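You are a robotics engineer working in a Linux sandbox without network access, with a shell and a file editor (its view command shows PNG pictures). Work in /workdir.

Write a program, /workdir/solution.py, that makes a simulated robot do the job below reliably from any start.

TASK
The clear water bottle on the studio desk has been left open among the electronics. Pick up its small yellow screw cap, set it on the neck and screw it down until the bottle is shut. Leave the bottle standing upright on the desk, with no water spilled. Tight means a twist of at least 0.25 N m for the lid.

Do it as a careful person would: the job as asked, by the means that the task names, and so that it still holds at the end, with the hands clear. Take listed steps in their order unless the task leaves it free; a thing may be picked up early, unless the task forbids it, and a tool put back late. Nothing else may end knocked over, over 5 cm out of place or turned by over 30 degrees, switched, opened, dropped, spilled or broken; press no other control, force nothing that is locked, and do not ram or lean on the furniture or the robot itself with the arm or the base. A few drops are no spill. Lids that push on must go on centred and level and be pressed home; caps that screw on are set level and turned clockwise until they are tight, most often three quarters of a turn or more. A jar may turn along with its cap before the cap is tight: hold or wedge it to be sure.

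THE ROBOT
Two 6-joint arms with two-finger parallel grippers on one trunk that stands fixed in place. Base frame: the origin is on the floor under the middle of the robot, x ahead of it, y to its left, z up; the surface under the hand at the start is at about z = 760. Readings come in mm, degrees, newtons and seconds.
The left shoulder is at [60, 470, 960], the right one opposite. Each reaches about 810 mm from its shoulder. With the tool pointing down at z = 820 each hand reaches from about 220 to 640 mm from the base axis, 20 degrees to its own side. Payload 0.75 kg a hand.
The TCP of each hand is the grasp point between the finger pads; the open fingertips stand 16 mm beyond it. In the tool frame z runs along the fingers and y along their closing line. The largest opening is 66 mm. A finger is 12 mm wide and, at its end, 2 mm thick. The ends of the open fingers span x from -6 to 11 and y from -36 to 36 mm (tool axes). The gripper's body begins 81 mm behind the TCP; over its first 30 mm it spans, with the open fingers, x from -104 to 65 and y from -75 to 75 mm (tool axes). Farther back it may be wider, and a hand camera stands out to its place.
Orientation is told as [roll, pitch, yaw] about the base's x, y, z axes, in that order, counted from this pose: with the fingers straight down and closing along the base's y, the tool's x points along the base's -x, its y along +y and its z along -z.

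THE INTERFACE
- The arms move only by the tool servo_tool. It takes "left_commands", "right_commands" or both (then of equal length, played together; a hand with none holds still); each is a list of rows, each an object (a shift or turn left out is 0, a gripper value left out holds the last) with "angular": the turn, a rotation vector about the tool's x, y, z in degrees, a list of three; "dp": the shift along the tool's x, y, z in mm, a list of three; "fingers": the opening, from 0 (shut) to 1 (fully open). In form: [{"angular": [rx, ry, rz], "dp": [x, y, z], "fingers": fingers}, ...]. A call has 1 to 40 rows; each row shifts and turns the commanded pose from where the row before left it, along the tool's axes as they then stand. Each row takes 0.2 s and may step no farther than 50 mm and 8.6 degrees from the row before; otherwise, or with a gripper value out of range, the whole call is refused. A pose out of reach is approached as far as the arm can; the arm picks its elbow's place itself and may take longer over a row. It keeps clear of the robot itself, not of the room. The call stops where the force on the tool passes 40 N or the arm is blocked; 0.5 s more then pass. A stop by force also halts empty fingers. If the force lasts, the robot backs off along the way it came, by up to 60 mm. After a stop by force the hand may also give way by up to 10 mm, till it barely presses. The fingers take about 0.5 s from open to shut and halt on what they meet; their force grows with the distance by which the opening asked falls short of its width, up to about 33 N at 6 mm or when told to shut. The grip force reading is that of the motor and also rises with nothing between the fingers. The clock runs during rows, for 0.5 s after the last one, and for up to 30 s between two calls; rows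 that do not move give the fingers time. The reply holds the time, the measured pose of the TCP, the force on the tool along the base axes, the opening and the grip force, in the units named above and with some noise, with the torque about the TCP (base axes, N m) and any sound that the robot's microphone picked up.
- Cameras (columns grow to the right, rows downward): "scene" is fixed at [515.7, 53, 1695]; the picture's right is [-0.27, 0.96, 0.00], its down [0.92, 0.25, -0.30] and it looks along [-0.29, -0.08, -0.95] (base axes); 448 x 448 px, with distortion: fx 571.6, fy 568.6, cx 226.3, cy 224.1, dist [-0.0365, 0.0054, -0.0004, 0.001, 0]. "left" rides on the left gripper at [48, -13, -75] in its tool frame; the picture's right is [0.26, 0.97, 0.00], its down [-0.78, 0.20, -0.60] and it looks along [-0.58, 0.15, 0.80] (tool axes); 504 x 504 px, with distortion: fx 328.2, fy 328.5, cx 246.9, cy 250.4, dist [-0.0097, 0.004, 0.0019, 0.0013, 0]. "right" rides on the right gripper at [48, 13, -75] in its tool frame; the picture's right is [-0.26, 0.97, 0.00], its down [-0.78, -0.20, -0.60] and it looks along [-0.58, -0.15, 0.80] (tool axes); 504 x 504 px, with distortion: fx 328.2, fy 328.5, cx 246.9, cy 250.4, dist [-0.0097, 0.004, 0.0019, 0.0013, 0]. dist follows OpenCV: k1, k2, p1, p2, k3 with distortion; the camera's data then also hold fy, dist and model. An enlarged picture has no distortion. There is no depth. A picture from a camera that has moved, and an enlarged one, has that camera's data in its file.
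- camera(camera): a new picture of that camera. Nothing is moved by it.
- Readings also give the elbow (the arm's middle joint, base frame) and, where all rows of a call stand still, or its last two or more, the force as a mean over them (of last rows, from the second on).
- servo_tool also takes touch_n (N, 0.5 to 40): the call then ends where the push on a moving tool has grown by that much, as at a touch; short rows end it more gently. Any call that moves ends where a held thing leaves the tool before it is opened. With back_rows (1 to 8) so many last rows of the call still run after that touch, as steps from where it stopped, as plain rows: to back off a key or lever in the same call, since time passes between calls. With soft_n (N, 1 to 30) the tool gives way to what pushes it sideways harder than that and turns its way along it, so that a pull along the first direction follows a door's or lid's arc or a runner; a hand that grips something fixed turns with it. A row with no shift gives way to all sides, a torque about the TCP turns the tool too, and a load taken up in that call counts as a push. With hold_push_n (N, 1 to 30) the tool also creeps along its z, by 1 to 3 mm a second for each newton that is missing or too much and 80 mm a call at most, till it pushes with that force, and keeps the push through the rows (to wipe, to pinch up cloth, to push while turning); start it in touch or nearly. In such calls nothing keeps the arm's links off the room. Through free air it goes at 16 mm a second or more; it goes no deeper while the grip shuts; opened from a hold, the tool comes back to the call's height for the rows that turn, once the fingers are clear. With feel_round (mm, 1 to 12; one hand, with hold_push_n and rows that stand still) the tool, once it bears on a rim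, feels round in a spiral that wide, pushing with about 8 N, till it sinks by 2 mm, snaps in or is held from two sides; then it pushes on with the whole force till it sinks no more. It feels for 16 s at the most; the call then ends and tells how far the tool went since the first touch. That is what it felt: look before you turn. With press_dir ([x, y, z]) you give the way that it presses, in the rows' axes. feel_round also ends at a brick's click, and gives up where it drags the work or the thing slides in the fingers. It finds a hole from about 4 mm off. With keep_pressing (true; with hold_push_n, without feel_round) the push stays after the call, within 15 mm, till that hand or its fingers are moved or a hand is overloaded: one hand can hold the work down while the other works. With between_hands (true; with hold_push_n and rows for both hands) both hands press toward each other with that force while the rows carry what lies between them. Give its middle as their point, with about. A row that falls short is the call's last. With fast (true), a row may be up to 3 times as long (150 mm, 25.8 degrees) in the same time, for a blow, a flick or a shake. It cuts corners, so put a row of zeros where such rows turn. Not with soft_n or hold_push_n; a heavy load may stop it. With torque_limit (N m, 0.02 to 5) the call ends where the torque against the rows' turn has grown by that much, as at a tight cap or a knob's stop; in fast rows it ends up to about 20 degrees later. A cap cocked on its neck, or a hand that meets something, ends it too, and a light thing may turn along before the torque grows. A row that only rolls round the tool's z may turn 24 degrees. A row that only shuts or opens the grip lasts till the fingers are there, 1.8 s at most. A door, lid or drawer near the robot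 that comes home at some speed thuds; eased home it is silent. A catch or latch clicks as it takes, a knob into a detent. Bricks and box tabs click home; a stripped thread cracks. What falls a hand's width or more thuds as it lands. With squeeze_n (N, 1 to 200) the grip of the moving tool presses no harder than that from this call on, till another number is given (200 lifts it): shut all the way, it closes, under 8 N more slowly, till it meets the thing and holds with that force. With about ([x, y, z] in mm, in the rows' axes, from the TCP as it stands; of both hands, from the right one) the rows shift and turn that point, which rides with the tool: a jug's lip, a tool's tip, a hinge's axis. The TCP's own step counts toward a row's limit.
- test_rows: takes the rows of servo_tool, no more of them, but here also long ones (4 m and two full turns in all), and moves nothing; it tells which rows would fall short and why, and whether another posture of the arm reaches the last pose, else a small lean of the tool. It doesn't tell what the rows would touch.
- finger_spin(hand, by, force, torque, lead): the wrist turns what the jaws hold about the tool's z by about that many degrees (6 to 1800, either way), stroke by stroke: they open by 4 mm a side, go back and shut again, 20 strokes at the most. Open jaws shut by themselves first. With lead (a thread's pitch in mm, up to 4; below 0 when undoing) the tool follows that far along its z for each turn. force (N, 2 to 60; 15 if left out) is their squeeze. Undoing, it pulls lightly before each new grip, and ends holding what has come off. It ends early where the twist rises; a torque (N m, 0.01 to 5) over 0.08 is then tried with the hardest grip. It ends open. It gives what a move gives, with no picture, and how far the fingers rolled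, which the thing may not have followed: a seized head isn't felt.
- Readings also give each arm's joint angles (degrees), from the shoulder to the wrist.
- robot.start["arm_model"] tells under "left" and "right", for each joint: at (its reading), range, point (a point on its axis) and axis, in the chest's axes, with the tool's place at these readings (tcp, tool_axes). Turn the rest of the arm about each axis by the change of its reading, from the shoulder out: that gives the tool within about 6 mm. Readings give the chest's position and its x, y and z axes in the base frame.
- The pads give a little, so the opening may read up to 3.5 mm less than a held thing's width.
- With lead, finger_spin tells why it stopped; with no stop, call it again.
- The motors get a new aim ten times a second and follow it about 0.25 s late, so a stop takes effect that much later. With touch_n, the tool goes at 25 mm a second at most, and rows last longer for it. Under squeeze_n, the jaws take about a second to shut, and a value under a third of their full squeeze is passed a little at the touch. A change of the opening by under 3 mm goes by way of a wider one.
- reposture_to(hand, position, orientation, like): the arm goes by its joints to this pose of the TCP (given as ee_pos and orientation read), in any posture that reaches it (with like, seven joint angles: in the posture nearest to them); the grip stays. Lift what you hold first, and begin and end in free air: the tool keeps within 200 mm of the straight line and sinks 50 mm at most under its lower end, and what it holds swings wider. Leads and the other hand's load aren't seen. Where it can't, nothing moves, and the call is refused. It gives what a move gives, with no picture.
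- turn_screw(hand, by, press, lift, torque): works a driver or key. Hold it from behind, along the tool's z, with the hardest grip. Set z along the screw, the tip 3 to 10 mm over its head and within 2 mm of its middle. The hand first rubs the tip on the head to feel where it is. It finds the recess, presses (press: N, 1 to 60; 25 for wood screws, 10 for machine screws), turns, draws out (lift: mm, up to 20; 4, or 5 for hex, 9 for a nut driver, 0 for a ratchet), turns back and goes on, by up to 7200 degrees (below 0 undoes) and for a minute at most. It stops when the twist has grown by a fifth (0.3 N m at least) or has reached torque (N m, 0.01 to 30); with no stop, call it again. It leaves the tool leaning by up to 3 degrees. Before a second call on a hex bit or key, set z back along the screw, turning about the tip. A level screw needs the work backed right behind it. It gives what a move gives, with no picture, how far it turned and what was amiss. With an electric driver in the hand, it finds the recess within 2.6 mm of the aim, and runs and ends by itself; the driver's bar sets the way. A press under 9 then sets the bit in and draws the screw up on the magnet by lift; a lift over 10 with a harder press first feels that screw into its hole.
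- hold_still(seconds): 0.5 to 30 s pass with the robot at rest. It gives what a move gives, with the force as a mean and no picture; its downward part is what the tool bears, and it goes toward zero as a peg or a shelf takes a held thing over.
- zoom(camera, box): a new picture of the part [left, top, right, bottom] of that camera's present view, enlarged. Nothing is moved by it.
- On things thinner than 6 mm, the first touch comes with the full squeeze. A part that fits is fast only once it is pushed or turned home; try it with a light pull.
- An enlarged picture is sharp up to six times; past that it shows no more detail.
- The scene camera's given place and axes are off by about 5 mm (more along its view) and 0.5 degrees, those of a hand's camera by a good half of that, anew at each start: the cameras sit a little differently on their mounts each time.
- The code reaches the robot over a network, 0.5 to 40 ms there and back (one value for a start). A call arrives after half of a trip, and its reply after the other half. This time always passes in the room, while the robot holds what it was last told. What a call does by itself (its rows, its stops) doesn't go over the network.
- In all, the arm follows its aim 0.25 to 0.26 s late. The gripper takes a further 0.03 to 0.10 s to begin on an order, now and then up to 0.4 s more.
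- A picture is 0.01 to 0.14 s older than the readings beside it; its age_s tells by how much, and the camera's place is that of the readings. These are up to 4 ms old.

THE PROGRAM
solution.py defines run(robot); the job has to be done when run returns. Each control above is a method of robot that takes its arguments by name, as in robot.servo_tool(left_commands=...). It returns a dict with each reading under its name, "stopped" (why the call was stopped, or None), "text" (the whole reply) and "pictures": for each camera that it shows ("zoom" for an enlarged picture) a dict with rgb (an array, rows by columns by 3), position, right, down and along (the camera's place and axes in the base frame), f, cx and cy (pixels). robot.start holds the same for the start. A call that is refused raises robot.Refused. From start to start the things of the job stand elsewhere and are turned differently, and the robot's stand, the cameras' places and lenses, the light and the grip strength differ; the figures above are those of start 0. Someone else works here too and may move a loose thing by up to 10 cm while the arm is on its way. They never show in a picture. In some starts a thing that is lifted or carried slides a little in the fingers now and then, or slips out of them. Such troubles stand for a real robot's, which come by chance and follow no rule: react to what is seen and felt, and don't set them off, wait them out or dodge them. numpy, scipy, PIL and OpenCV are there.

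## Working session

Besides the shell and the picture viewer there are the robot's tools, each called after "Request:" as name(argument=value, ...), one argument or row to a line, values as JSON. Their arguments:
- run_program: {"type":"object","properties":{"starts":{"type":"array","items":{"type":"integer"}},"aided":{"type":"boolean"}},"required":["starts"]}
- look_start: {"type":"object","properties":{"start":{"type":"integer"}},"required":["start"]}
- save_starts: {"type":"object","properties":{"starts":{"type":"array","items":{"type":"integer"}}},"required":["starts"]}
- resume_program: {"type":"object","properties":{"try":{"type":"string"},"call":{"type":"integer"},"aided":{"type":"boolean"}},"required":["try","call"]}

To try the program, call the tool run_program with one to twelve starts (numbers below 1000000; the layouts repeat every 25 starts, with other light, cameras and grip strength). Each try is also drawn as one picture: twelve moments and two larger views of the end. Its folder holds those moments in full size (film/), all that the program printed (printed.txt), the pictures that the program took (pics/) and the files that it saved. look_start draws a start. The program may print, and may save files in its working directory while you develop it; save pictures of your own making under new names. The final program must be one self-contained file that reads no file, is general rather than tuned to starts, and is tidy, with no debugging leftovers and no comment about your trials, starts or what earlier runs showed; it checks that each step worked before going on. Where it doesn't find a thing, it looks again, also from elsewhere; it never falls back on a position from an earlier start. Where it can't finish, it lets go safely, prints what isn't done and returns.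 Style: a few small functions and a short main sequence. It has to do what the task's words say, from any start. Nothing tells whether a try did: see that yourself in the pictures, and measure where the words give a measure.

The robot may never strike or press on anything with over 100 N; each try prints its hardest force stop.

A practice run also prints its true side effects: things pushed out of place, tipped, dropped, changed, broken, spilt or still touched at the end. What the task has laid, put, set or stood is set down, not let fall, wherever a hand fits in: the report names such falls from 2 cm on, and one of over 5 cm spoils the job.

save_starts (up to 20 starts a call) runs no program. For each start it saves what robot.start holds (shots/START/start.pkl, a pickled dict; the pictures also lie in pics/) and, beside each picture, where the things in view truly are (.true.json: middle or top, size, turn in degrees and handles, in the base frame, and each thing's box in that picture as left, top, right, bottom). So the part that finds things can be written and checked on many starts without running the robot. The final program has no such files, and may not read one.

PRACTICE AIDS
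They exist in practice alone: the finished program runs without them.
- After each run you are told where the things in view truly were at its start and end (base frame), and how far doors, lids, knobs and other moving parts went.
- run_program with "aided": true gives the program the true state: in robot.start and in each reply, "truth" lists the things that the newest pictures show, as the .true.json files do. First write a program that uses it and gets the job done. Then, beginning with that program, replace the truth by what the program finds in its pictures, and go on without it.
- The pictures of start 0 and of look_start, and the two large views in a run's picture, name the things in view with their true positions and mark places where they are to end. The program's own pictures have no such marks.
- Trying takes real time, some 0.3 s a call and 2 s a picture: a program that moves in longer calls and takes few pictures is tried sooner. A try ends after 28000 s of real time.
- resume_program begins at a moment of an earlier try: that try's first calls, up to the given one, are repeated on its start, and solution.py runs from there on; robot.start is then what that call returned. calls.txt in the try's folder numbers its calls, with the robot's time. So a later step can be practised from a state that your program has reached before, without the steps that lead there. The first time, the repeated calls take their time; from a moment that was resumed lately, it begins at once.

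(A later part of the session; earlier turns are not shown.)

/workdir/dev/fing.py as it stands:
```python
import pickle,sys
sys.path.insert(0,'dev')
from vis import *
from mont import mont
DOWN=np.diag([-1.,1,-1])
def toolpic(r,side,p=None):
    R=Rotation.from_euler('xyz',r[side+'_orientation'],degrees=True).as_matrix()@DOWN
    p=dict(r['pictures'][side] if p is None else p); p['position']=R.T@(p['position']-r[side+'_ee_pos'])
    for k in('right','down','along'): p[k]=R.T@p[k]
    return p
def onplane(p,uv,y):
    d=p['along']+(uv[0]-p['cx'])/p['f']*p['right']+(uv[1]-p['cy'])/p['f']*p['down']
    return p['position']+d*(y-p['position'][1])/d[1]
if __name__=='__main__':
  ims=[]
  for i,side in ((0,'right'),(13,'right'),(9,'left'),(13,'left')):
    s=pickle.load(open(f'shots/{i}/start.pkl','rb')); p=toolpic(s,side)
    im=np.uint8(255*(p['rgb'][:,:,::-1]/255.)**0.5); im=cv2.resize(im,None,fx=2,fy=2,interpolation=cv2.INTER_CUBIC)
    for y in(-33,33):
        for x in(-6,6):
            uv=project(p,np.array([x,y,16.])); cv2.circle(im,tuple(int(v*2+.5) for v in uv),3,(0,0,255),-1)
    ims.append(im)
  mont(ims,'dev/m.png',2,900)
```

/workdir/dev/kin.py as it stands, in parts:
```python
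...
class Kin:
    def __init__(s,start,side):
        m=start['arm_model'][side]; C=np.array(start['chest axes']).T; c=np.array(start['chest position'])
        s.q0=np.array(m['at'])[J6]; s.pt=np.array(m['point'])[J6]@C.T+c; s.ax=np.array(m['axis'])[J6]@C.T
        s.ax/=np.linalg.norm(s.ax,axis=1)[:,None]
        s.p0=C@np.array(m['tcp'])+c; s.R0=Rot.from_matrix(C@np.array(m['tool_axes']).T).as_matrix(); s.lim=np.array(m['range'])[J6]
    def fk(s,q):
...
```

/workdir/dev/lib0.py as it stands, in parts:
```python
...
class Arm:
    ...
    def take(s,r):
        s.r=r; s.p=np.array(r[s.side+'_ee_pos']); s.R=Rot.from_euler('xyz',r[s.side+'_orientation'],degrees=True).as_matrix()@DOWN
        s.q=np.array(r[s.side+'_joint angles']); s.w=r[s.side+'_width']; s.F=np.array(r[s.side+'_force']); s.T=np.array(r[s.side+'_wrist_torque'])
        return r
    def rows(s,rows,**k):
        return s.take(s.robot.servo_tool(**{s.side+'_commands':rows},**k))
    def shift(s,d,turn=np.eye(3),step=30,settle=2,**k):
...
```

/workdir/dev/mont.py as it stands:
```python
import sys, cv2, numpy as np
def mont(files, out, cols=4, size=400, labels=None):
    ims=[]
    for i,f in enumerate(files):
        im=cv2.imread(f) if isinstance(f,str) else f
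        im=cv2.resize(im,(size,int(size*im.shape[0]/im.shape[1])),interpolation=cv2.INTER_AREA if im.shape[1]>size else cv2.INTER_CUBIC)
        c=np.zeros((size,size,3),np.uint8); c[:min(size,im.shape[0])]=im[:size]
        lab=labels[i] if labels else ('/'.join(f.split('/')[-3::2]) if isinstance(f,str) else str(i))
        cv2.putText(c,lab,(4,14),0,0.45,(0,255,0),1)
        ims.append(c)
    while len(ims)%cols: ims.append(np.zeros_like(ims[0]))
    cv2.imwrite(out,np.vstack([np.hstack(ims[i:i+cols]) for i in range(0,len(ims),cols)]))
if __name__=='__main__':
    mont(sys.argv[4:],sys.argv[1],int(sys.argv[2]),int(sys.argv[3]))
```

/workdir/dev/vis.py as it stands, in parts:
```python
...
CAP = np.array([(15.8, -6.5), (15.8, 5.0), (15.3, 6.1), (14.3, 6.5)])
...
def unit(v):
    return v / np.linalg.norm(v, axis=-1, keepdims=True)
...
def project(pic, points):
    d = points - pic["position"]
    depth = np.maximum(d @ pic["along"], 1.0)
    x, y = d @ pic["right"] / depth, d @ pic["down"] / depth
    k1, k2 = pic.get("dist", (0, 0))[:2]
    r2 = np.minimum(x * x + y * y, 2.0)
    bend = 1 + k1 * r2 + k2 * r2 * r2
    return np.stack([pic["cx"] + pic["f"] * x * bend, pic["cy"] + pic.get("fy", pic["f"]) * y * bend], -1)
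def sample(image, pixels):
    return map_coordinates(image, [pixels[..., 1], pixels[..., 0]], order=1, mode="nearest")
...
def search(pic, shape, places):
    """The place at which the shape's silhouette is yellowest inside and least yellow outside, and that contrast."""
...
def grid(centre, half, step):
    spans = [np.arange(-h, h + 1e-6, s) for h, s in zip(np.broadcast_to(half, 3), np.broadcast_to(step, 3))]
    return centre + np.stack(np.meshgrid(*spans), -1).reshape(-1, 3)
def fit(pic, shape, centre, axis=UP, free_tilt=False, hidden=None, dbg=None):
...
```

View /workdir/dev/m.png

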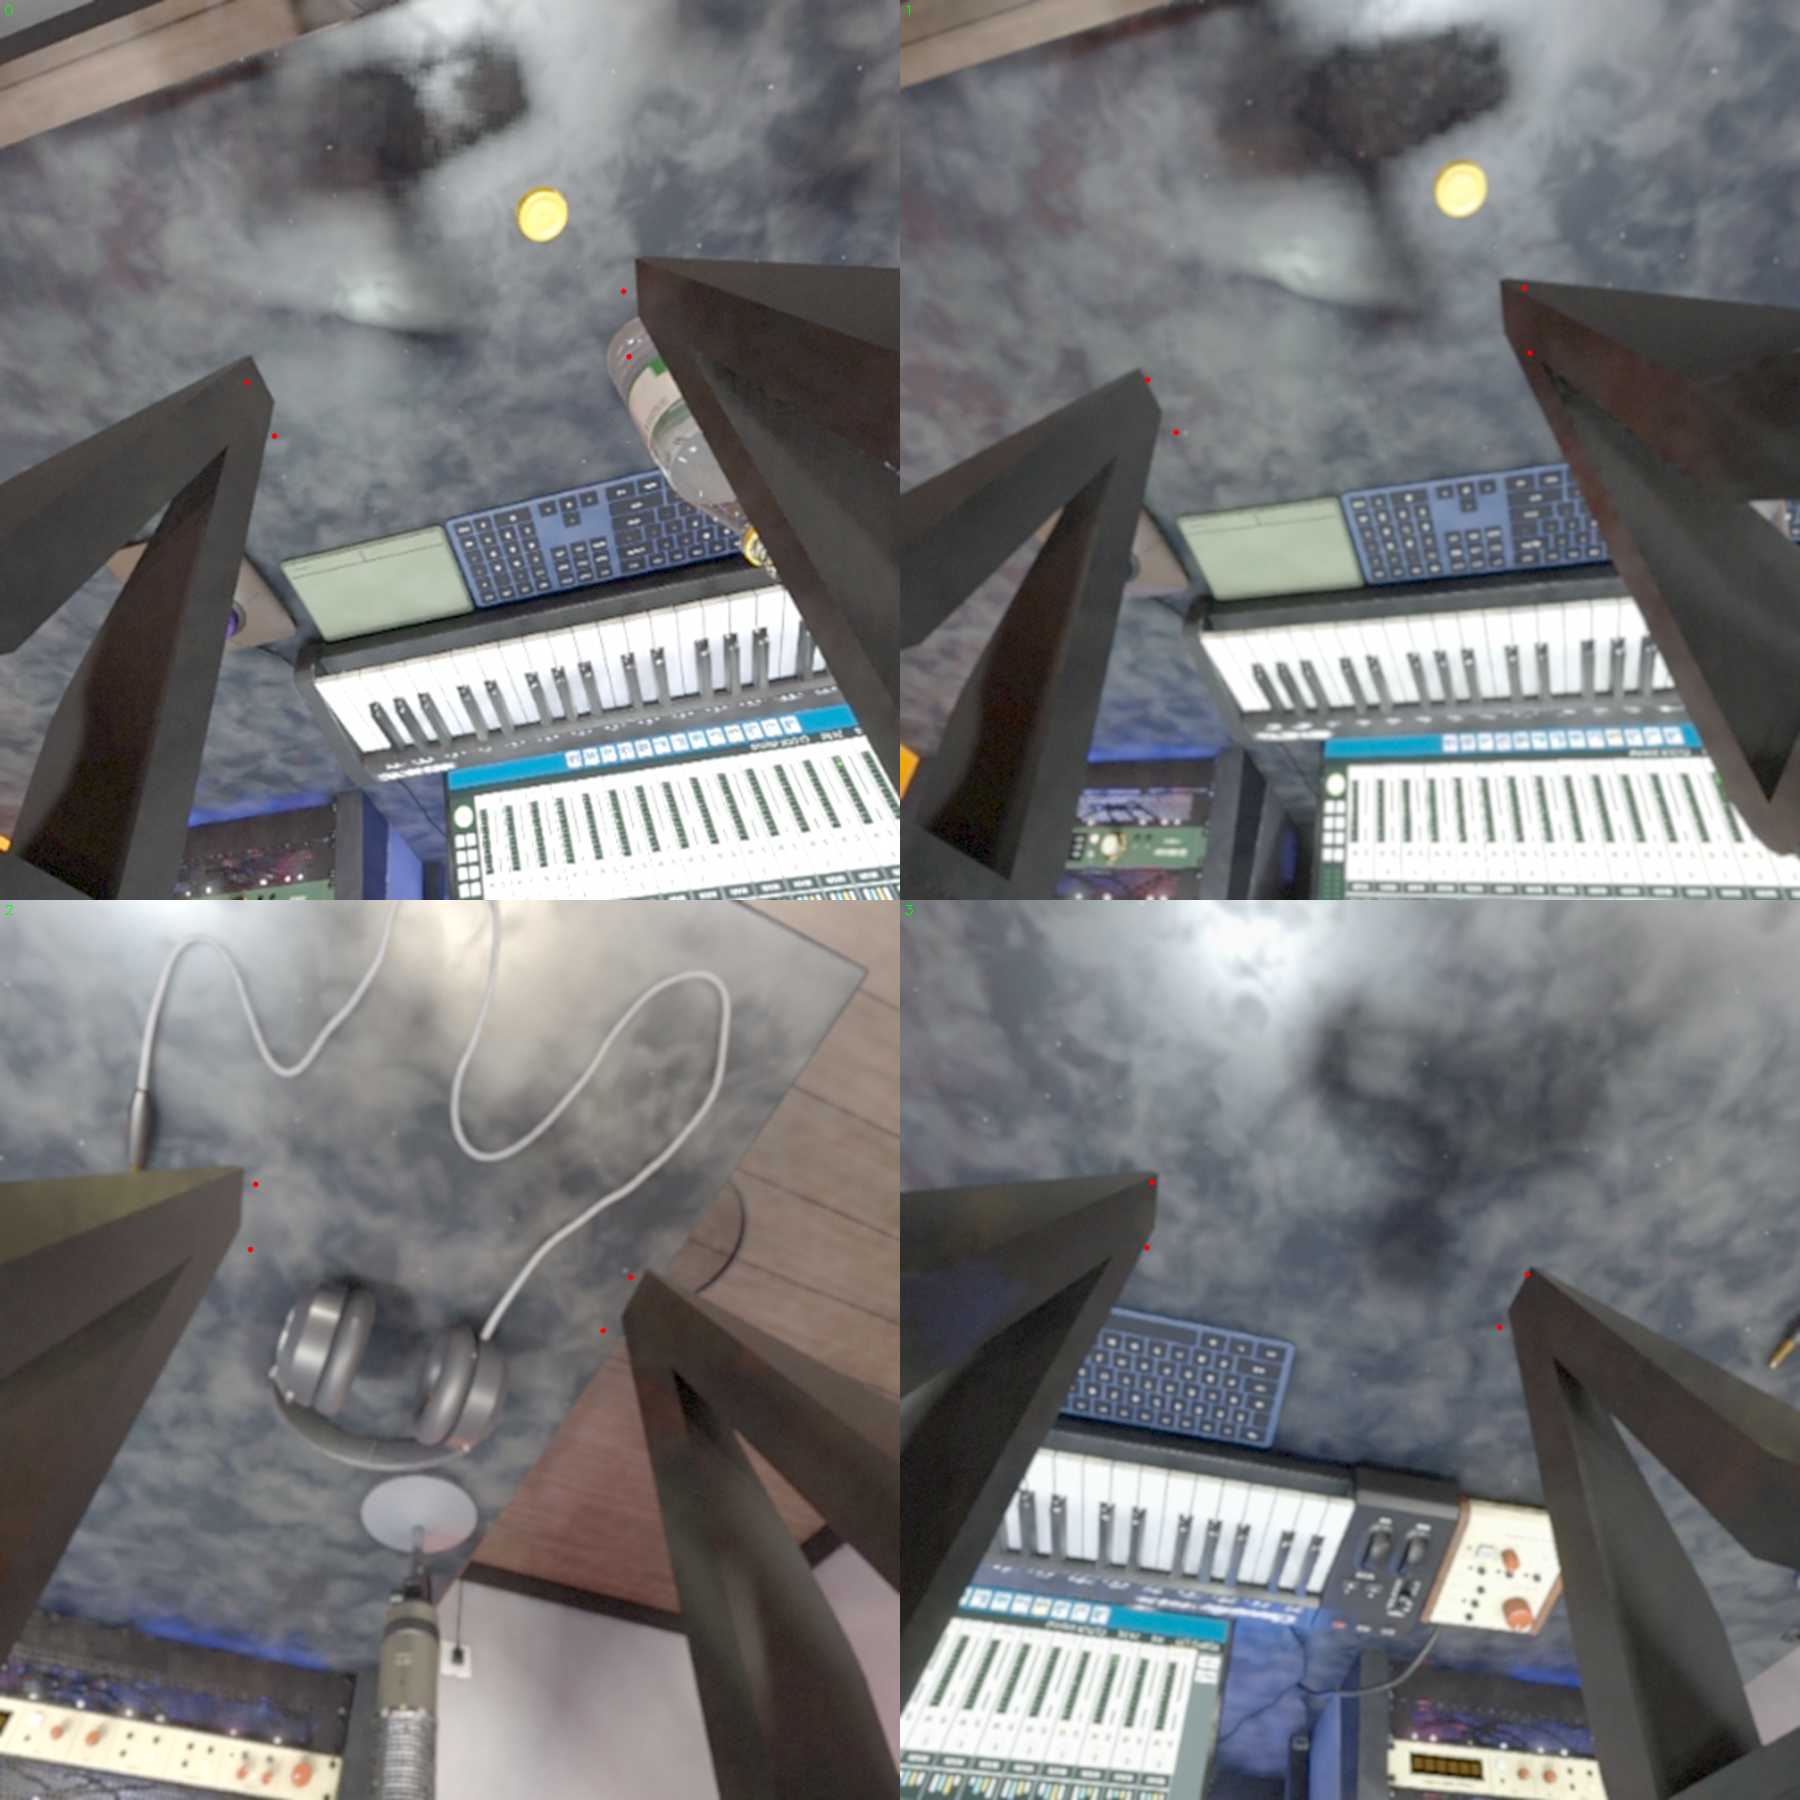

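```bash
cd /workdir; cat > dev/fing2.py <<'E'
from fing import *
from scipy.optimize import least_squares, minimize
np.set_printoptions(precision=2, suppress=True, linewidth=200)
pics=[toolpic(pickle.load(open(f'shots/{i}/start.pkl','rb')),s) for i in range(25) for s in('right','left')]
k=900/504; p=pics[0]
def ray(uv): return p['along']+(uv[0]/k-p['cx'])/p['f']*p['right']+(uv[1]/k-p['cy'])/p['f']*p['down']
M=np.array([1,-1,1.])
def stereo(a,b):
    t=np.linalg.lstsq(np.c_[ray(a),-ray(b)*M],p['position']*M-p['position'],rcond=None)[0]; return p['position']+t[0]*ray(a)
A=stereo((637,258),(249,355)); B=stereo((639,312),(273,402))
def dirn(a1,a2,b1,b2):
    d=unit(np.cross(np.cross(ray(a1),ray(a2)),np.cross(ray(b1),ray(b2))*M)); return -d*np.sign(d[2])
C=A+30*dirn((637,258),(900,268),(249,355),(0,493)); D=B+30*dirn((639,312),(900,755),(273,402),(170,900))
V=np.array([C,A,B,D]); print(V)
def pts(V):
    P=[];T=[]
    for m in (np.ones(3),M):
        for a,b,n in ((V[0],V[1],14),(V[1],V[2],8),(V[2],V[3],14)):
            t=(np.arange(n)+.5)/n; P.append((a+np.outer(t,b-a))*m); T.append(np.tile(unit(b-a)*m*m[1],(n,1)))
    return np.vstack(P),np.vstack(T)
def normals(p,P,T):
    t=unit(project(p,P+T)-project(p,P)); return np.c_[-t[:,1],t[:,0]]
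G=[cv2.GaussianBlur(np.log(p['rgb'].astype(np.float32).sum(2)+30),(0,0),1) for p in pics]
def score(p,g,V,offs):
    P,T=pts(V); n=normals(p,P,T); uv=project(p,P-offs[:,None])
    return np.clip(sample(g,uv+1.5*n)-sample(g,uv-1.5*n),-.2,.3).mean(1)
O=[]
for p,g in zip(pics,G):
    o=grid(np.zeros(3),9,.75); s=score(p,g,V,o); O.append(o[s.argmax()])
O=np.array(O)
for it in range(4):
    V=V-O.mean(0)*[1,0,1]; O=O-O.mean(0)*[1,0,1]
    E=[]
    for p,g,o in zip(pics,G,O):
        P,T=pts(V); n=normals(p,P,T); uv=project(p,P-o); st=np.linspace(-4,4,33)
        gr=np.gradient(sample(g,uv[:,None]+st[:,None]*n[:,None]),axis=1); E.append((uv+st[gr.argmax(1)][:,None]*n,n,gr.max(1)>.015))
    def res(x):
        V=x[:12].reshape(4,3); O=x[12:].reshape(-1,3); P,T=pts(V)
        r=[np.sum((project(p,P-o)-e)*normals(p,P,T),1)*w for p,o,(e,n,w) in zip(pics,O,E)]
        return np.r_[np.concatenate(r),O.mean(0)*20,np.linalg.norm(V[0]-V[1])-30,np.linalg.norm(V[3]-V[2])-30,O.ravel()*.02]
    r=least_squares(res,np.r_[V.ravel(),O.ravel()],loss='soft_l1',f_scale=.5,max_nfev=15); V=r.x[:12].reshape(4,3); O=r.x[12:].reshape(-1,3)
    print(V.ravel(),np.median(np.abs(r.fun)))
print(O.std(0),np.abs(O).max(0)); print(O[14],O[15]); print(np.array([score(p,g,V,o[None])[0] for p,g,o in zip(pics,G,O)]))
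np.save('dev/offs.npy',O)
E
cd dev; ln -sfn ../shots shots; ln -sfn . dev; time python3 fing2.py; rm dev shots; cd ..; python3 - <<'E'
import sys,pickle; sys.path.insert(0,'dev')
from fing import *
import vis
np.set_printoptions(precision=2, suppress=True, linewidth=200)
CAP[:,0]-=0.4
log=pickle.load(open('runs/005_start7/calls.pkl','rb'))
for i,(n,k,r) in enumerate(log):
    if 'right_ee_pos' in r: last=r
    if n=='zoom' and i>12:
        pic=r['pictures']['zoom']; R=Rotation.from_euler('xyz',last['right_orientation'],degrees=True).as_matrix()@DOWN
        c=np.array([490,-170,766.]) if i<26 else last['right_ee_pos']+R@[0,0,10.]
        p,s=search(pic,CAP,grid(c,14,2)); p,a,q=fit(pic,CAP,p,free_tilt=True)
        print(i,last['right_orientation'],'world',p,np.degrees(a[:2]),'tool',R.T@(p-last['right_ee_pos']),np.degrees(R.T@a)[:2],'%.2f'%q)
E
```

```text
[[  3.25  60.91  15.68]
 [  1.94  40.65  37.76]
 [ -9.08  40.21  37.16]
 [-20.66  44.24   9.78]]
[ 10.28  50.86  -5.89   5.59  35.26  21.94  -5.11  35.12  21.67 -15.    37.84  -5.09] 0.22039566838351288
[ 16.52  44.22 -18.86  11.8   30.13   7.84   2.64  29.98   7.48  -5.95  32.3  -16.72] 0.21871894685598092
[ 18.71  42.31 -23.8   13.9   28.39   3.06   5.25  28.25   2.72  -3.21  30.54 -21.22] 0.23304385287467888
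[ 20.58  40.69 -28.01  15.72  26.89  -1.08   7.52  26.76  -1.4   -0.73  28.99 -24.78] 0.2369837337148616
[1.81 3.02 2.32] [4.28 6.68 5.14]
[ 2.42 -6.23 -0.73] [ 1.3   1.12 -0.78]
[0.3  0.27 0.3  0.3  0.3  0.3  0.3  0.3  0.3  0.3  0.29 0.28 0.3  0.28 0.3  0.3  0.3  0.3  0.29 0.27 0.29 0.3  0.3  0.3  0.3  0.29 0.3  0.29 0.3  0.3  0.29 0.3  0.29 0.3  0.3  0.3  0.3  0.3  0.29
 0.3  0.29 0.3  0.3  0.3  0.29 0.29 0.3  0.3  0.3  0.3 ]
13 [0.6, -0.1, 0.0] world [ 493.74 -168.42  765.19] [ 7.01 -0.35] tool [-3.61 -1.27 71.71] [-7.11  0.24] 0.98
15 [0.2, -0.4, 89.8] world [ 486.68 -171.19  765.3 ] [1.14 8.03] tool [ 3.37  2.67 67.39] [-8.43 -0.91] 0.98
17 [-0.2, 0.3, -90.0] world [ 496.59 -175.29  765.38] [-0.31 -4.52] tool [-7.24  7.22 66.66] [-4.22 -0.51] 0.97
19 [0.4, 0.3, -0.2] world [ 493.72 -168.08  765.32] [6.36 0.07] tool [-4.47 -0.53 66.56] [-6.07  0.49] 0.97
21 [0.6, 0.0, -0.2] world [ 493.28 -166.31  765.54] [3.34 2.33] tool [-1.48  0.07 30.97] [-3.33  2.94] 0.98
23 [0.7, -0.1, -0.2] world [ 493.51 -165.18  765.4 ] [0.86 3.14] tool [-1.28  1.28 12.02] [-0.94  3.85] 0.94
26 [0.7, -0.1, -0.2] world [ 493.42 -161.45  765.62] [ 1.89 -1.37] tool [-1.19  4.81 12.04] [-2.   -0.66] 0.86
28 [-0.3, 1.4, -0.1] world [ 489.2  -164.78  847.05] [3.1  4.48] tool [-1.39  4.88 12.09] [-1.69  4.18] 0.83
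32 [0.7, -0.6, 0.0] world [ 484.49 -145.67 1046.47] [2.01 3.61] tool [-1.66  4.89 11.61] [-2.61  4.3 ] 0.86
34 [-1.2, 2.0, 0.0] world [ 483.99 -145.05  984.82] [3.96 5.31] tool [-1.12  5.21 12.25] [-1.97  4.12] 0.85
real	1m48.069s
user	1m52.502s
sys	0m2.782s
```

```bash
cd /workdir; python3 - <<'E'
import re
s=open('dev/fing2.py').read()
s=s.replace("V=np.array([C,A,B,D]); print(V)","V=np.array([[12.9,48.1,-11.3],[8.2,33.1,16.1],[-1.9,33,15.8],[-11.6,35.6,-11]])")
s=s.replace("np.linalg.norm(V[0]-V[1])-30,","(V[2,1]-33)*300,np.linalg.norm(V[0]-V[1])-30,").replace("range(4):","range(2):").replace("O.mean(0)*20","O.mean(0)*100").replace("O.ravel()*.02","O.ravel()*.001")
s=s.replace("V=V-O.mean(0)*[1,0,1]; O=O-O.mean(0)*[1,0,1]","pass")
open('dev/fing2.py','w').write(s)
E
time PYTHONPATH=dev python3 dev/fing2.py | head -4; python3 -c "
import numpy as np; O=np.load('dev/offs.npy'); print(O[0::2].mean(0),O[1::2].mean(0), O[[18,44]])"
```

```text
[-0.14413619 -2.92708432 -0.47117603] [0.1455639  1.80115328 0.47173143] [[-1.28384276 -4.60227838  0.34927703]
 [ 1.05689169 -2.81479869 -1.04993924]]Traceback (most recent call last):
  File "/workdir/dev/fing2.py", line 1, in <module>
    from fing import *
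  File "/workdir/dev/fing.py", line 3, in <module>
    from vis import *
  File "/workdir/dev/vis.py", line 1, in <module>
    import cv2
ModuleNotFoundError: No module named 'cv2'

real	0m0.075s
user	0m0.070s
sys	0m0.008s
```

```bash
cd /workdir; time python3 dev/fing2.py | head -4; python3 -c "
import numpy as np; O=np.load('dev/offs.npy'); print(O[0::2].mean(0),O[1::2].mean(0), O[[18,44]])"
```

```text
[ 13.08  48.23 -12.07   8.14  33.17  16.18  -1.97  33.    15.79 -11.6   35.63 -11.23] 0.2266560922524713
[ 13.48  49.36 -14.28   8.15  33.16  16.18  -1.97  33.    15.79 -11.93  35.72 -12.1 ] 0.23490855111551584
[2.19 2.29 2.83] [5.27 5.93 6.4 ]
[ 2.77 -4.7  -0.77] [ 1.52 -1.64 -1.07]
[-0.15534886 -0.54235304 -0.43383832] [ 0.15540376 -0.69645197  0.43385779] [[-1.73104165 -2.58269018  0.61411111]
 [ 1.52577511 -0.3167348  -1.23202072]]
real	0m47.267s
user	0m49.195s
sys	0m2.280s
```

```bash
cd /workdir; cat > dev/p1_vision.py <<'E'
"""Screw the yellow cap onto the open water bottle.

The right hand picks up the cap. The left hand takes the bottle by its shoulder, stands it within the right
arm's reach and holds it while the right hand sets the cap on the neck and turns it tight. Both hands are
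steered by their own cameras: by the cap, and by the yellow ring that sits under the bottle's thread.
Lengths are in mm and angles in degrees.
"""
from collections import namedtuple

import cv2
import numpy as np
from scipy.ndimage import map_coordinates
from scipy.spatial.transform import Rotation

UP = np.array([0.0, 0.0, 1.0])
TOOL_DOWN = np.diag([-1.0, 1.0, -1.0])
DESK_Z = 760.0

# Round parts: circles (radius, height over the middle) and the height of the middle when on the desk.
Shape = namedtuple("Shape", "name circles z")
CAP = Shape("cap", ((15.4, -6.5), (15.4, 5.0), (14.9, 6.1), (13.9, 6.5)), DESK_Z + 6.5)
RING = Shape("bottle", ((15.4, -2.0), (15.4, 2.0)), DESK_Z + 197.0)
NECK_RADIUS = 14.0
NECK_HEIGHT = 16.0  # the mouth over the ring's middle

# Outline of one open finger as its hand's camera sees it (tool axes); the other is its mirror image.
FINGER = np.array([(13.0, 49.4, -14.3), (7.7, 33.2, 16.2), (-2.4, 33.0, 15.8), (-12.4, 35.7, -12.1)])
FINGER_TIP = 16.0

Seen = namedtuple("Seen", "centre axis")


class Trouble(Exception):
    """A step did not work."""


# ---------------------------------------------------------------- geometry

def unit(v):
    return v / np.linalg.norm(v, axis=-1, keepdims=True)


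def turn(vector):
    return Rotation.from_rotvec(vector, degrees=True).as_matrix()


def turn_between(old, new):
    """Rotation vector (base axes) that takes one orientation to another."""
    return Rotation.from_matrix(new @ old.T).as_rotvec(degrees=True)


def lean(axis):
    """The rotation that tips the vertical onto this axis."""
    return Rotation.align_vectors([axis], [UP])[0].as_matrix()


def angle(a, b):
    return np.degrees(np.arctan2(np.linalg.norm(np.cross(a, b)), a @ b))


def azimuth(v):
    return np.degrees(np.arctan2(v[1], v[0]))


def heading(degrees):
    return turn(UP * degrees)[:, 0]


def grid(centre, half, step):
    spans = [np.arange(-h, h + 1e-6, step) for h in np.broadcast_to(half, 3)]
    return centre + np.stack(np.meshgrid(*spans), -1).reshape(-1, 3)


# ---------------------------------------------------------------- pictures

def project(pic, points):
    d = points - pic["position"]
    depth = np.maximum(d @ pic["along"], 1.0)
    x, y = d @ pic["right"] / depth, d @ pic["down"] / depth
    k1, k2 = pic.get("dist", (0, 0))[:2]
    r2 = np.minimum(x * x + y * y, 2.0)
    bend = 1 + k1 * r2 + k2 * r2 * r2
    return np.stack([pic["cx"] + pic["f"] * x * bend, pic["cy"] + pic.get("fy", pic["f"]) * y * bend], -1)


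def sample(image, pixels):
    return map_coordinates(image, [pixels[..., 1], pixels[..., 0]], order=1, mode="constant")


def in_picture(pic, pixels):
    return np.all((pixels > 3) & (pixels < np.array(pic["rgb"].shape[1::-1]) - 4), axis=-1)


def yellowness(pic):
    r, g, b = np.moveaxis(pic["rgb"].astype(np.float32), 2, 0)
    return 2 * np.clip((np.minimum(r, g) - b) / (np.maximum(r, g) + 25), 0, 0.5)


def zoom_box(pic, points):
    """The square part of a camera's view that holds these points, at most six times enlarged."""
    size = pic["rgb"].shape[0]
    pixels = np.clip(project(pic, points), 0, size)
    half = np.clip(np.ptp(pixels, axis=0).max(), size / 6, size) / 2
    middle = np.clip((pixels.min(axis=0) + pixels.max(axis=0)) / 2, half, size - half)
    return [int(round(v)) for v in (*(middle - half), *(middle + half))]


def outline(pic, shape, centre, axis):
    """Rim points (from the centre) that make up a part's silhouette, and their outward normals in the picture."""
    sight = unit(pic["position"] - centre + 1e-3)
    side = unit(np.cross(axis, sight))
    a = np.radians(np.arange(0, 360, 3.0))[:, None]
    radial = np.cos(a) * np.cross(side, axis) + np.sin(a) * side
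    points = np.vstack([r * radial + z * axis for r, z in shape.circles])
    points = points[cv2.convexHull(project(pic, centre + points).astype(np.float32), returnPoints=False)[:, 0]]
    if shape is RING:  # the clear neck bends the view of the ring's far side
        path = points[:, None] + np.linspace(0, NECK_HEIGHT, 9)[:, None] * sight / max(sight @ axis, 0.3)
        points = points[np.linalg.norm(np.cross(path, axis), axis=2).min(axis=1) > NECK_RADIUS]
    pixels = project(pic, centre + points)
    normals = unit(project(pic, centre + points + 0.001 * np.cross(axis, points)) - pixels) @ [[0, 1], [-1, 0]]
    return points, normals * np.sign(np.sum(normals * (pixels - project(pic, centre)), axis=1))[:, None]


def search(pic, shape, places, axis=UP):
    """The place where the part's silhouette is most yellow inside and least outside, and that contrast."""
    yellow = yellowness(pic)
    places = places[in_picture(pic, project(pic, places))]
    cells = np.floor(places / 60) @ [1, 100, 10000]
    best = (None, 0.0)
    for cell in np.unique(cells):
        group = places[cells == cell]
        rim = outline(pic, shape, group.mean(axis=0), axis)[0][::3]
        sight = unit(pic["position"] - group.mean(axis=0))
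        out = unit(rim - np.outer(rim @ sight, sight))

        def mean(offsets):
            return sample(yellow, project(pic, group[:, None] + offsets)).mean(axis=1)

        group = group[mean((rim - out)[::5]) > 0.03]
        if len(group):
            band, middle = mean(rim - out), mean(0.4 * rim)
            score = (band - 0.5 * middle if shape is RING else np.minimum(band, middle)) - mean(rim + 2.5 * out)
            if score.max() > best[1]:
                best = (group[score.argmax()], score.max())
    return best


def find_edges(pic, pixels, normals, reach):
    """How far along each normal (within reach, in pixels) the yellow ends, and whether it does end there."""
    r, g, b = np.moveaxis(pic["rgb"].astype(np.float32), 2, 0)
    steps = np.linspace(-1, 1, 61) * max(reach, 3.0)
    level = sample(cv2.GaussianBlur((r + g) / 2 - b, (0, 0), 1.0), pixels[:, None] + steps[:, None] * normals[:, None])
    fall = -np.gradient(level, axis=1)
    rough = np.argmax(fall / (np.maximum(level, 0) + 40) * np.exp(-(steps / steps[-1]) ** 2), axis=1)
    offset = steps[np.argmax(fall * (np.abs(steps - steps[rough][:, None]) <= 2.5), axis=1)]
    inner, outer = (sample(yellowness(pic), pixels + (offset + gap)[:, None] * normals) for gap in (-3, 3))
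    return offset, (inner - outer > 0.2) & (np.abs(offset) < steps[-1])


def fit(pic, shape, centre, axis, free_tilt=False, hidden=None):
    """Pull a part's outline onto the edge of the yellow. Gives its pose and the share of the outline that fits."""
    for reach in (3.0, 3.0, 2.5, 2.0, 1.5, 1.0, 0.8, 0.6, 0.6):
        scale = pic["f"] / max((centre - pic["position"]) @ pic["along"], 30)
        points, normals = outline(pic, shape, centre, axis)
        pixels = project(pic, centre + points)
        shown = in_picture(pic, pixels) & (True if hidden is None else sample(hidden, pixels) == 0)
        offset, sharp = find_edges(pic, pixels, normals, reach * scale)
        offset, sharp = offset / scale, sharp & shown
        tilts = lean(axis).T[:2 if free_tilt else 0]
        moves = [*np.eye(3), *(np.radians(np.cross(t, points)) for t in tilts)]
        slopes = np.stack([np.sum((project(pic, centre + points + 0.01 * m) - pixels) * normals, axis=1)
                           for m in moves], axis=1) / (0.01 * scale)
        step = np.zeros(len(moves))
        for width in (1.0, 0.5, 0.3, 0.3):
            weighted = slopes.T * sharp / (1 + ((offset - slopes @ step) / (width * reach)) ** 2) ** 2
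            step = np.linalg.solve(weighted @ slopes + 0.01 * reach * np.eye(len(moves)), weighted @ offset)
        centre, axis = centre + step[:3], turn(step[3:] @ tilts) @ axis
    fits = sharp & (np.abs(offset - slopes @ step) < max(0.35, 1 / scale))
    return Seen(centre, axis), fits.sum() / max(shown.sum(), 35)


def mount_error(pic):
    """How far a hand's camera sits from its given place, told by its open fingers (pic in tool axes)."""
    light = cv2.GaussianBlur(np.log(pic["rgb"].astype(np.float32).sum(axis=2) + 30), (0, 0), 1.0)
    corners = np.array([FINGER, (FINGER * [1, -1, 1])[::-1]])
    starts, runs = corners[:, :-1].reshape(-1, 1, 3), np.diff(corners, axis=1).reshape(-1, 1, 3)
    points = starts + runs * np.linspace(0.05, 0.95, 12)[:, None]
    normals = unit(project(pic, points + 0.01 * runs) - project(pic, points)) @ [[0, 1], [-1, 0]]
    error = np.zeros(3)
    for half, step, gap, limit in ((10, 1.0, 2.0, 0.3), (1.6, 0.2, 0.7, 0.6)):
        errors = grid(error, half, step)
        pixels = project(pic, points - errors[:, None, None])
        contrast = sample(light, pixels + gap * normals) - sample(light, pixels - gap * normals)
        error = errors[np.clip(contrast, -limit, limit).mean(axis=(1, 2)).argmax()]
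    return error

E
cat > dev/p2_hand.py <<'E'

# ---------------------------------------------------------------- one arm with its camera

class Hand:
    """Poses are in the frame of this arm's own readings, which lies some degrees off the true one."""

    JOINTS = [0, 1, 3, 4, 5, 6]
    NUDGE = np.array([0.07, 0.5, 0.14, 0.14, 0.14, 0.14])  # least change of aim for a joint that sticks

    def __init__(self, robot, side):
        self.robot, self.side = robot, side
        model, chest = robot.start["arm_model"][side], np.array(robot.start["chest axes"]).T
        origin = np.array(robot.start["chest position"])
        self.home, self.limits = np.array(model["at"])[self.JOINTS], np.array(model["range"])[self.JOINTS]
        self.pivots = np.array(model["point"])[self.JOINTS] @ chest.T + origin
        self.axes = unit(np.array(model["axis"])[self.JOINTS] @ chest.T)
        self.home_pose = chest @ model["tcp"] + origin, chest @ np.array(model["tool_axes"]).T
        self.shoulder = self.pivots[1]
        self.read(robot.start, anew=True)
        pic = robot.start["pictures"][side]
        self.lens = {**pic, **{k: self.rotation.T @ pic[k] for k in ("right", "down", "along")},
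                     "position": self.to_tool(pic["position"])}
        self.lens["position"] = self.lens["position"] + mount_error(self.lens)

    def read(self, reply, anew=False):
        """Take over a reply's readings; with anew, the commanded pose is no longer known any better than they."""
        side = self.side
        self.position = np.array(reply[side + "_ee_pos"], float)
        self.rotation = Rotation.from_euler("xyz", reply[side + "_orientation"], degrees=True).as_matrix() @ TOOL_DOWN
        self.joints = np.array(reply[side + "_joint angles"])[self.JOINTS]
        self.width = reply[side + "_width"]
        if anew:
            self.aim, self.aim_rotation = self.position, self.rotation
        return reply

    def to_tool(self, point):
        return (point - self.position) @ self.rotation

    def to_base(self, point):
        return self.position + self.rotation @ point

    def kinematics(self, joints):
        """The tool's place, its orientation and the Jacobian (mm and degrees per degree)."""
        rotation, shift, axes, pivots = np.eye(3), np.zeros(3), [], []
        for axis, pivot, change in zip(self.axes, self.pivots, joints - self.home):
            axes.append(rotation @ axis)
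            pivots.append(rotation @ pivot + shift)
            rotation = rotation @ turn(axis * change)
            shift = pivots[-1] - rotation @ pivot
        position = rotation @ self.home_pose[0] + shift
        jacobian = np.vstack([np.radians(np.cross(axes, position - pivots)).T, np.transpose(axes)])
        return position, rotation @ self.home_pose[1], jacobian

    def posture(self, position, rotation, like):
        """Joint angles near these that reach a pose well inside the joints' ranges, or None."""
        joints = np.array(like, float)
        for _ in range(40):
            here, turned, jacobian = self.kinematics(joints)
            error = np.r_[position - here, turn_between(turned, rotation)]
            if np.abs(error).max() < 0.05:
                joints = (joints + 180) % 360 - 180
                inside = np.all(joints > self.limits[:, 0] + 5) and np.all(joints < self.limits[:, 1] - 5)
                return joints if inside else None
            change = np.linalg.solve(jacobian.T @ jacobian + 1e-3 * np.eye(6), jacobian.T @ error)
            joints += change * min(1, 20 / np.abs(change).max())
        return None

    def servo(self, rows, **options):
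        reply = self.robot.servo_tool(**{self.side + "_commands": rows}, **options)
        return self.read(reply, anew=bool(reply["stopped"]) or "out of reach" in reply["text"] or "hold_push_n" in options)

    def shift(self, shift=(0, 0, 0), twist=(0, 0, 0), step=30.0, **options):
        """Shift and turn the commanded pose (base axes) in even rows. Tells why it stopped short, if it did."""
        shift, twist = np.array(shift, float), np.array(twist, float)
        count = int(np.clip(np.ceil(max(np.linalg.norm(shift) / step, np.linalg.norm(twist) / 8)), 1, 40))
        rows = []
        for _ in range(count):
            rows.append({"dp": (shift @ self.aim_rotation / count).tolist(),
                         "angular": (twist @ self.aim_rotation / count).tolist()})
            self.aim_rotation = turn(twist / count) @ self.aim_rotation
        self.aim = self.aim + shift
        return self.servo(rows, **options)["stopped"]

    def move(self, position, rotation=None, **options):
        """A straight move through free air."""
        twist = np.zeros(3) if rotation is None else turn_between(self.aim_rotation, rotation)
        stopped = self.shift(position - self.aim, twist, **options)
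        if stopped:
            raise Trouble(f"the {self.side} hand was held up: {stopped}")

    def settle(self, position, rotation, within=(1.0, 1.0, 2.0), degrees=1.0, fine=False):
        """Work off the joints' friction till the tool reads within so much (tool axes) of a pose.

        The shoulder sticks worst; small errors, and with fine all errors, are left to the other joints.
        """
        asked = before = np.zeros(6)
        weights = np.array([1, 1, 1, 0.3, 0.3, 0.3])
        for _ in range(16):
            error = np.r_[position - self.position, turn_between(self.rotation, rotation)]
            if np.all(np.abs(error[:3] @ rotation) <= within) and (fine or np.linalg.norm(error[3:]) <= degrees):
                return True
            jacobian = self.kinematics(self.joints)[2]
            change = np.linalg.lstsq(jacobian, error, rcond=1e-3)[0]
            if fine or abs(change[1]) < 0.4 * degrees:
                change = np.linalg.lstsq(weights[:, None] * jacobian * [1, 0, 1, 1, 1, 1], weights * error, rcond=1e-3)[0]
            stuck = (change * asked > 0) & (np.abs(change) > 0.7 * np.abs(before)) & (np.abs(change) > 0.4 * self.NUDGE)
            before = change
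            asked = np.where(stuck, np.sign(change) * np.maximum(np.abs(change), self.NUDGE), change)
            self.shift(*np.split(jacobian @ asked, 2), step=10)
        return False

    def grip(self, opening, squeeze=200):
        self.servo([{"fingers": opening / 66}, {}, {}], squeeze_n=squeeze)
        return self.width

    def swing(self, position, rotation, like):
        """Go by the joints to a pose, in the posture nearest to these angles."""
        joints = self.posture(position, rotation, like)
        if joints is None:
            raise Trouble(f"the {self.side} arm can't reach its place")
        orientation = Rotation.from_matrix(rotation @ TOOL_DOWN).as_euler("xyz", degrees=True)
        self.read(self.robot.reposture_to(hand=self.side, position=position.tolist(), orientation=orientation.tolist(),
                                          like=np.insert(joints, 2, 0).tolist()), anew=True)

    def picture(self, around, half):
        """An enlarged picture of the space around a point."""
        pose = {k: self.rotation @ self.lens[k] for k in ("right", "down", "along")}
        pose["position"] = self.to_base(self.lens["position"])
        corners = around + half * np.array([pose["right"], -pose["right"], pose["down"], -pose["down"]])
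        reply = self.robot.zoom(camera=self.side, box=zoom_box({**self.lens, **pose}, corners))
        return {**reply["pictures"]["zoom"], **pose}

    def look(self, shape, guess, spread, axis=UP, free_tilt=False):
        """Measure a part that should lie within spread of a guess. Gives None if it isn't there."""
        pic = self.picture(guess, spread + 22)
        centre, contrast = search(pic, shape, grid(guess, spread, 2.0 + spread / 60), axis)
        if contrast < 0.25:
            return None
        seen, share = fit(pic, shape, centre, axis, free_tilt)
        return seen if share > 0.7 and angle(seen.axis, axis) < 15 else None

E
cat > dev/proxy.py <<'E'


# ---- development logging only ----
import pickle as _pk, sys as _sys, traceback as _tb
np.set_printoptions(precision=1, suppress=True, linewidth=220)
_LOG = []; _NOTES = []; _FITS = []; _LAST = {}
def note(*a):
    _NOTES.append('[%d t%.0f] ' % (len(_LOG) - 1, _LAST.get('time', 0)) + ' '.join(('%.2f' % x if isinstance(x, float) else str(x)) for x in a))
def _truth():
    return ' '.join('%s %s tilt%s yaw%s foot%s' % (n[:3], t['centre'], t['tilt'], t['yaw'], t['foot_top_z'][0]) for n, t in _LAST.get('things', {}).items())
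class _Proxy:
    def __init__(s, robot):
        s._r = robot; s.start = robot.start; s.Refused = robot.Refused; _LOG.append(('start', {}, robot.start))
    def __getattr__(s, name):
        f = getattr(s._r, name)
        def call(**k):
            r = f(**k); _LOG.append((name, k, r))
            if 'time' in r: _LAST['time'] = r['time']
            if 'truth' in r: _LAST['things'] = {t['name']: t for t in r['truth'] if t['name'] in ('lid', 'water bottle')}
            if 'time' in r:
                extra = [l[:260] for l in r['text'].split('\n') if not l.startswith(('time', 'left_', 'right_', 'chest', 'right joints', 'left joints'))]
                if extra: note('   TEXT', name, extra)
            return r
        return call
_fit = fit
def fit(pic, shape, *a, **k):
    seen, share = _fit(pic, shape, *a, **k)
    _FITS.append(dict(call=len(_LOG) - 1, pic=pic, shape=shape.name, guess=a[0], centre=seen.centre, axis=seen.axis, share=share, k=k))
    note('  fit', _sys._getframe(2).f_code.co_name, shape.name, seen.centre, 'tilt', np.degrees(seen.axis[:2]), 'share', float(share), 'view %.0f' % angle(pic['position'] - seen.centre, seen.axis), '|', _truth())
    return seen, share
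_settle = Hand.settle
def _s(self, p, R, *a, **k):
    n = len(_LOG); ok = _settle(self, p, R, *a, **k)
    note('  settle', self.side, ok, len(_LOG) - n, 'err', (p - self.position) @ R, turn_between(self.rotation, R), 'at', self.position, 'q', self.joints); return ok
Hand.settle = _s
_grip = Hand.grip
def _g(self, *a, **k):
    w = _grip(self, *a, **k); note('  grip', self.side, a, k, w, 'force', _LOG[-1][2][self.side + '_gripper_force']); return w
Hand.grip = _g
_run = run
def run(robot):
    try:
        _run(_Proxy(robot))
    except BaseException:
        note(_tb.format_exc()); raise
    finally:
        _pk.dump(_LOG, open('calls.pkl', 'wb')); _pk.dump(_FITS, open('fits.pkl', 'wb')); open('notes.txt', 'w').write('\n'.join(_NOTES) + '\n')
E
cat > dev/showfits.py <<'E'
import pickle,sys
sys.path.insert(0,'/workdir/dev')
import p1_vision as V
from p1_vision import *
from mont import mont
def draw(f,crop=True):
    pic=f['pic']; sh=CAP if f['shape']=='cap' else RING
    im=cv2.resize(pic['rgb'][:,:,::-1].copy(),None,fx=2,fy=2)
    P,n=outline(pic,sh,f['centre'],f['axis']); px=project(pic,f['centre']+P)
    for p in px: cv2.circle(im,tuple(int(x) for x in p*2+0.5),2,(255,0,0),-1)
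    if not crop: return im
    c=project(pic,f['centre'])*2; h=int(np.ptp(px,axis=0).max()*1.7)
    return cv2.getRectSubPix(im,(2*h,2*h),tuple(c))
if __name__=='__main__':
    F=pickle.load(open(sys.argv[1]+'/fits.pkl','rb')); a=int(sys.argv[2]) if len(sys.argv)>2 else 0; b=int(sys.argv[3]) if len(sys.argv)>3 else 9999
    F=[f for f in F if a<=f['call']<=b]
    n=len(F); cols=6 if n>8 else min(4,n)
    mont([draw(f,len(sys.argv)<5) for f in F],'/workdir/dev/m.png',cols,270 if n>8 else 400,['%d %.2f'%(f['call'],f['share']) for f in F])
E
cat > dev/e5.py <<'E'
def run(robot):
    scene=robot.start['pictures']['scene']
    for shape in (CAP,RING):
        c=np.array([430,-50,shape.z])
        r=robot.zoom(camera='scene',box=zoom_box(scene,grid(c,(180,260,0),20)))
E
cat dev/p1_vision.py dev/p2_hand.py > dev/base.py; cd dev; python3 - <<'E'
import pickle,json,time
from base import *
np.set_printoptions(precision=1, suppress=True, linewidth=220)
O=np.load('offs.npy'); D=[]
class Rb: pass
for i in range(25):
    s=pickle.load(open(f'../shots/{i}/start.pkl','rb')); rb=Rb(); rb.start=s
    T={t['name']:np.array(t['centre']) for t in json.load(open(f'../shots/{i}/pics/000_scene.true.json'))['things'] if 'size' in t}
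    out=[]
    for j,side in enumerate(('right','left')):
        h=Hand(rb,side); D.append(h.lens['position']-h.to_tool(s['pictures'][side]['position'])-O[2*i+j])
    for shape,name in ((CAP,'lid'),(RING,'water bottle')):
        for cam in('scene','right','left'):
            p,sc=search(s['pictures'][cam],shape,grid([430,-50,shape.z],(200,300,0),1.5) if cam=='scene' else grid([430,-50,shape.z],(200,300,12 if shape is RING else 0),3))
            out.append('%s %.2f %3.0f'%(cam[0],sc,-1 if p is None else np.linalg.norm((p-T[name])[:2])))
        out.append('|')
    print(i,'  '.join(out))
print(np.mean(D,0),np.std(D,0),np.abs(D).max(0))
E
```

```text
0 s 0.57   5  r 0.71  13  l 0.78   6  |  s 0.23   3  r 0.30   5  l 0.68   6  |
1 s 0.35   8  r 0.73  13  l 0.72  31  |  s 0.43   7  r 0.46  14  l 0.55  23  |
2 s 0.77   8  r 0.55  57  l 0.66  10  |  s 0.68   6  r 0.08 166  l 0.71   2  |
3 s 0.65   7  r 0.65   6  l 0.07 212  |  s 0.60   6  r 0.06 234  l 0.87   9  |
4 s 0.43   5  r 0.73  34  l 0.44  16  |  s 0.29   6  r 0.06 180  l 0.75  10  |
5 s 0.39   7  r 0.85  18  l 0.70   8  |  s 0.14  64  r 0.06 138  l 0.08 134  |
6 s 0.21   5  r 0.78   8  l 0.72   4  |  s 0.02 272  r 0.05 259  l 0.87  11  |
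7 s 0.66   4  r 0.57  18  l 0.08 206  |  s 0.27   6  r 0.08 204  l 0.78   9  |
8 s 0.37   6  r 0.65   9  l 0.73  27  |  s 0.26   5  r 0.05  95  l 0.43  13  |
9 s 0.59  12  r 0.68  23  l 0.00  -1  |  s 0.30  10  r 0.07 283  l 0.00  -1  |
10 s 0.62  13  r 0.57  17  l 0.15  97  |  s 0.37  12  r 0.07 122  l 0.26  18  |
11 s 0.65   6  r 0.83  10  l 0.78  14  |  s 0.43   7  r 0.15  86  l 0.63  10  |
12 s 0.48  15  r 0.58   7  l 0.76  11  |  s 0.37  10  r 0.07  86  l 0.77  10  |
13 s 0.31  10  r 0.65  24  l 0.06 192  |  s 0.02 438  r 0.07 345  l 0.03  83  |
14 s 0.28  10  r 0.67   8  l 0.27  11  |  s 0.03 154  r 0.24  15  l 0.44   7  |
15 s 0.68   6  r 0.72  29  l 0.72  34  |  s 0.51   5  r 0.06 171  l 0.46  21  |
16 s 0.25   1  r 0.61  24  l 0.13 113  |  s 0.01 124  r 0.10 137  l 0.80   8  |
17 s 0.21  16  r 0.64  16  l 0.15  91  |  s 0.02 254  r 0.06 165  l 0.70  12  |
18 s 0.33   7  r 0.64  11  l 0.10 191  |  s 0.03   9  r 0.14  28  l 0.70  11  |
19 s 0.58   5  r 0.40  61  l 0.13 263  |  s 0.32   4  r 0.09 245  l 0.74  15  |
20 s 0.29   7  r 0.73  11  l 0.72   3  |  s 0.02  61  r 0.04 169  l 0.77   7  |
21 s 0.48   6  r 0.58  40  l 0.10  81  |  s 0.39   4  r 0.06 116  l 0.73  12  |
22 s 0.63  11  r 0.75  12  l 0.16  27  |  s 0.64  12  r 0.06 198  l 0.28 187  |
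23 s 0.63   7  r 0.59  15  l 0.17  87  |  s 0.35   6  r 0.07 248  l 0.43   2  |
24 s 0.65   7  r 0.67  12  l 0.16 239  |  s 0.36   7  r 0.05 247  l 0.82   6  |
[-0.4 -0.  -0. ] [0.1 0.1 0.1] [0.6 0.1 0.6]
```

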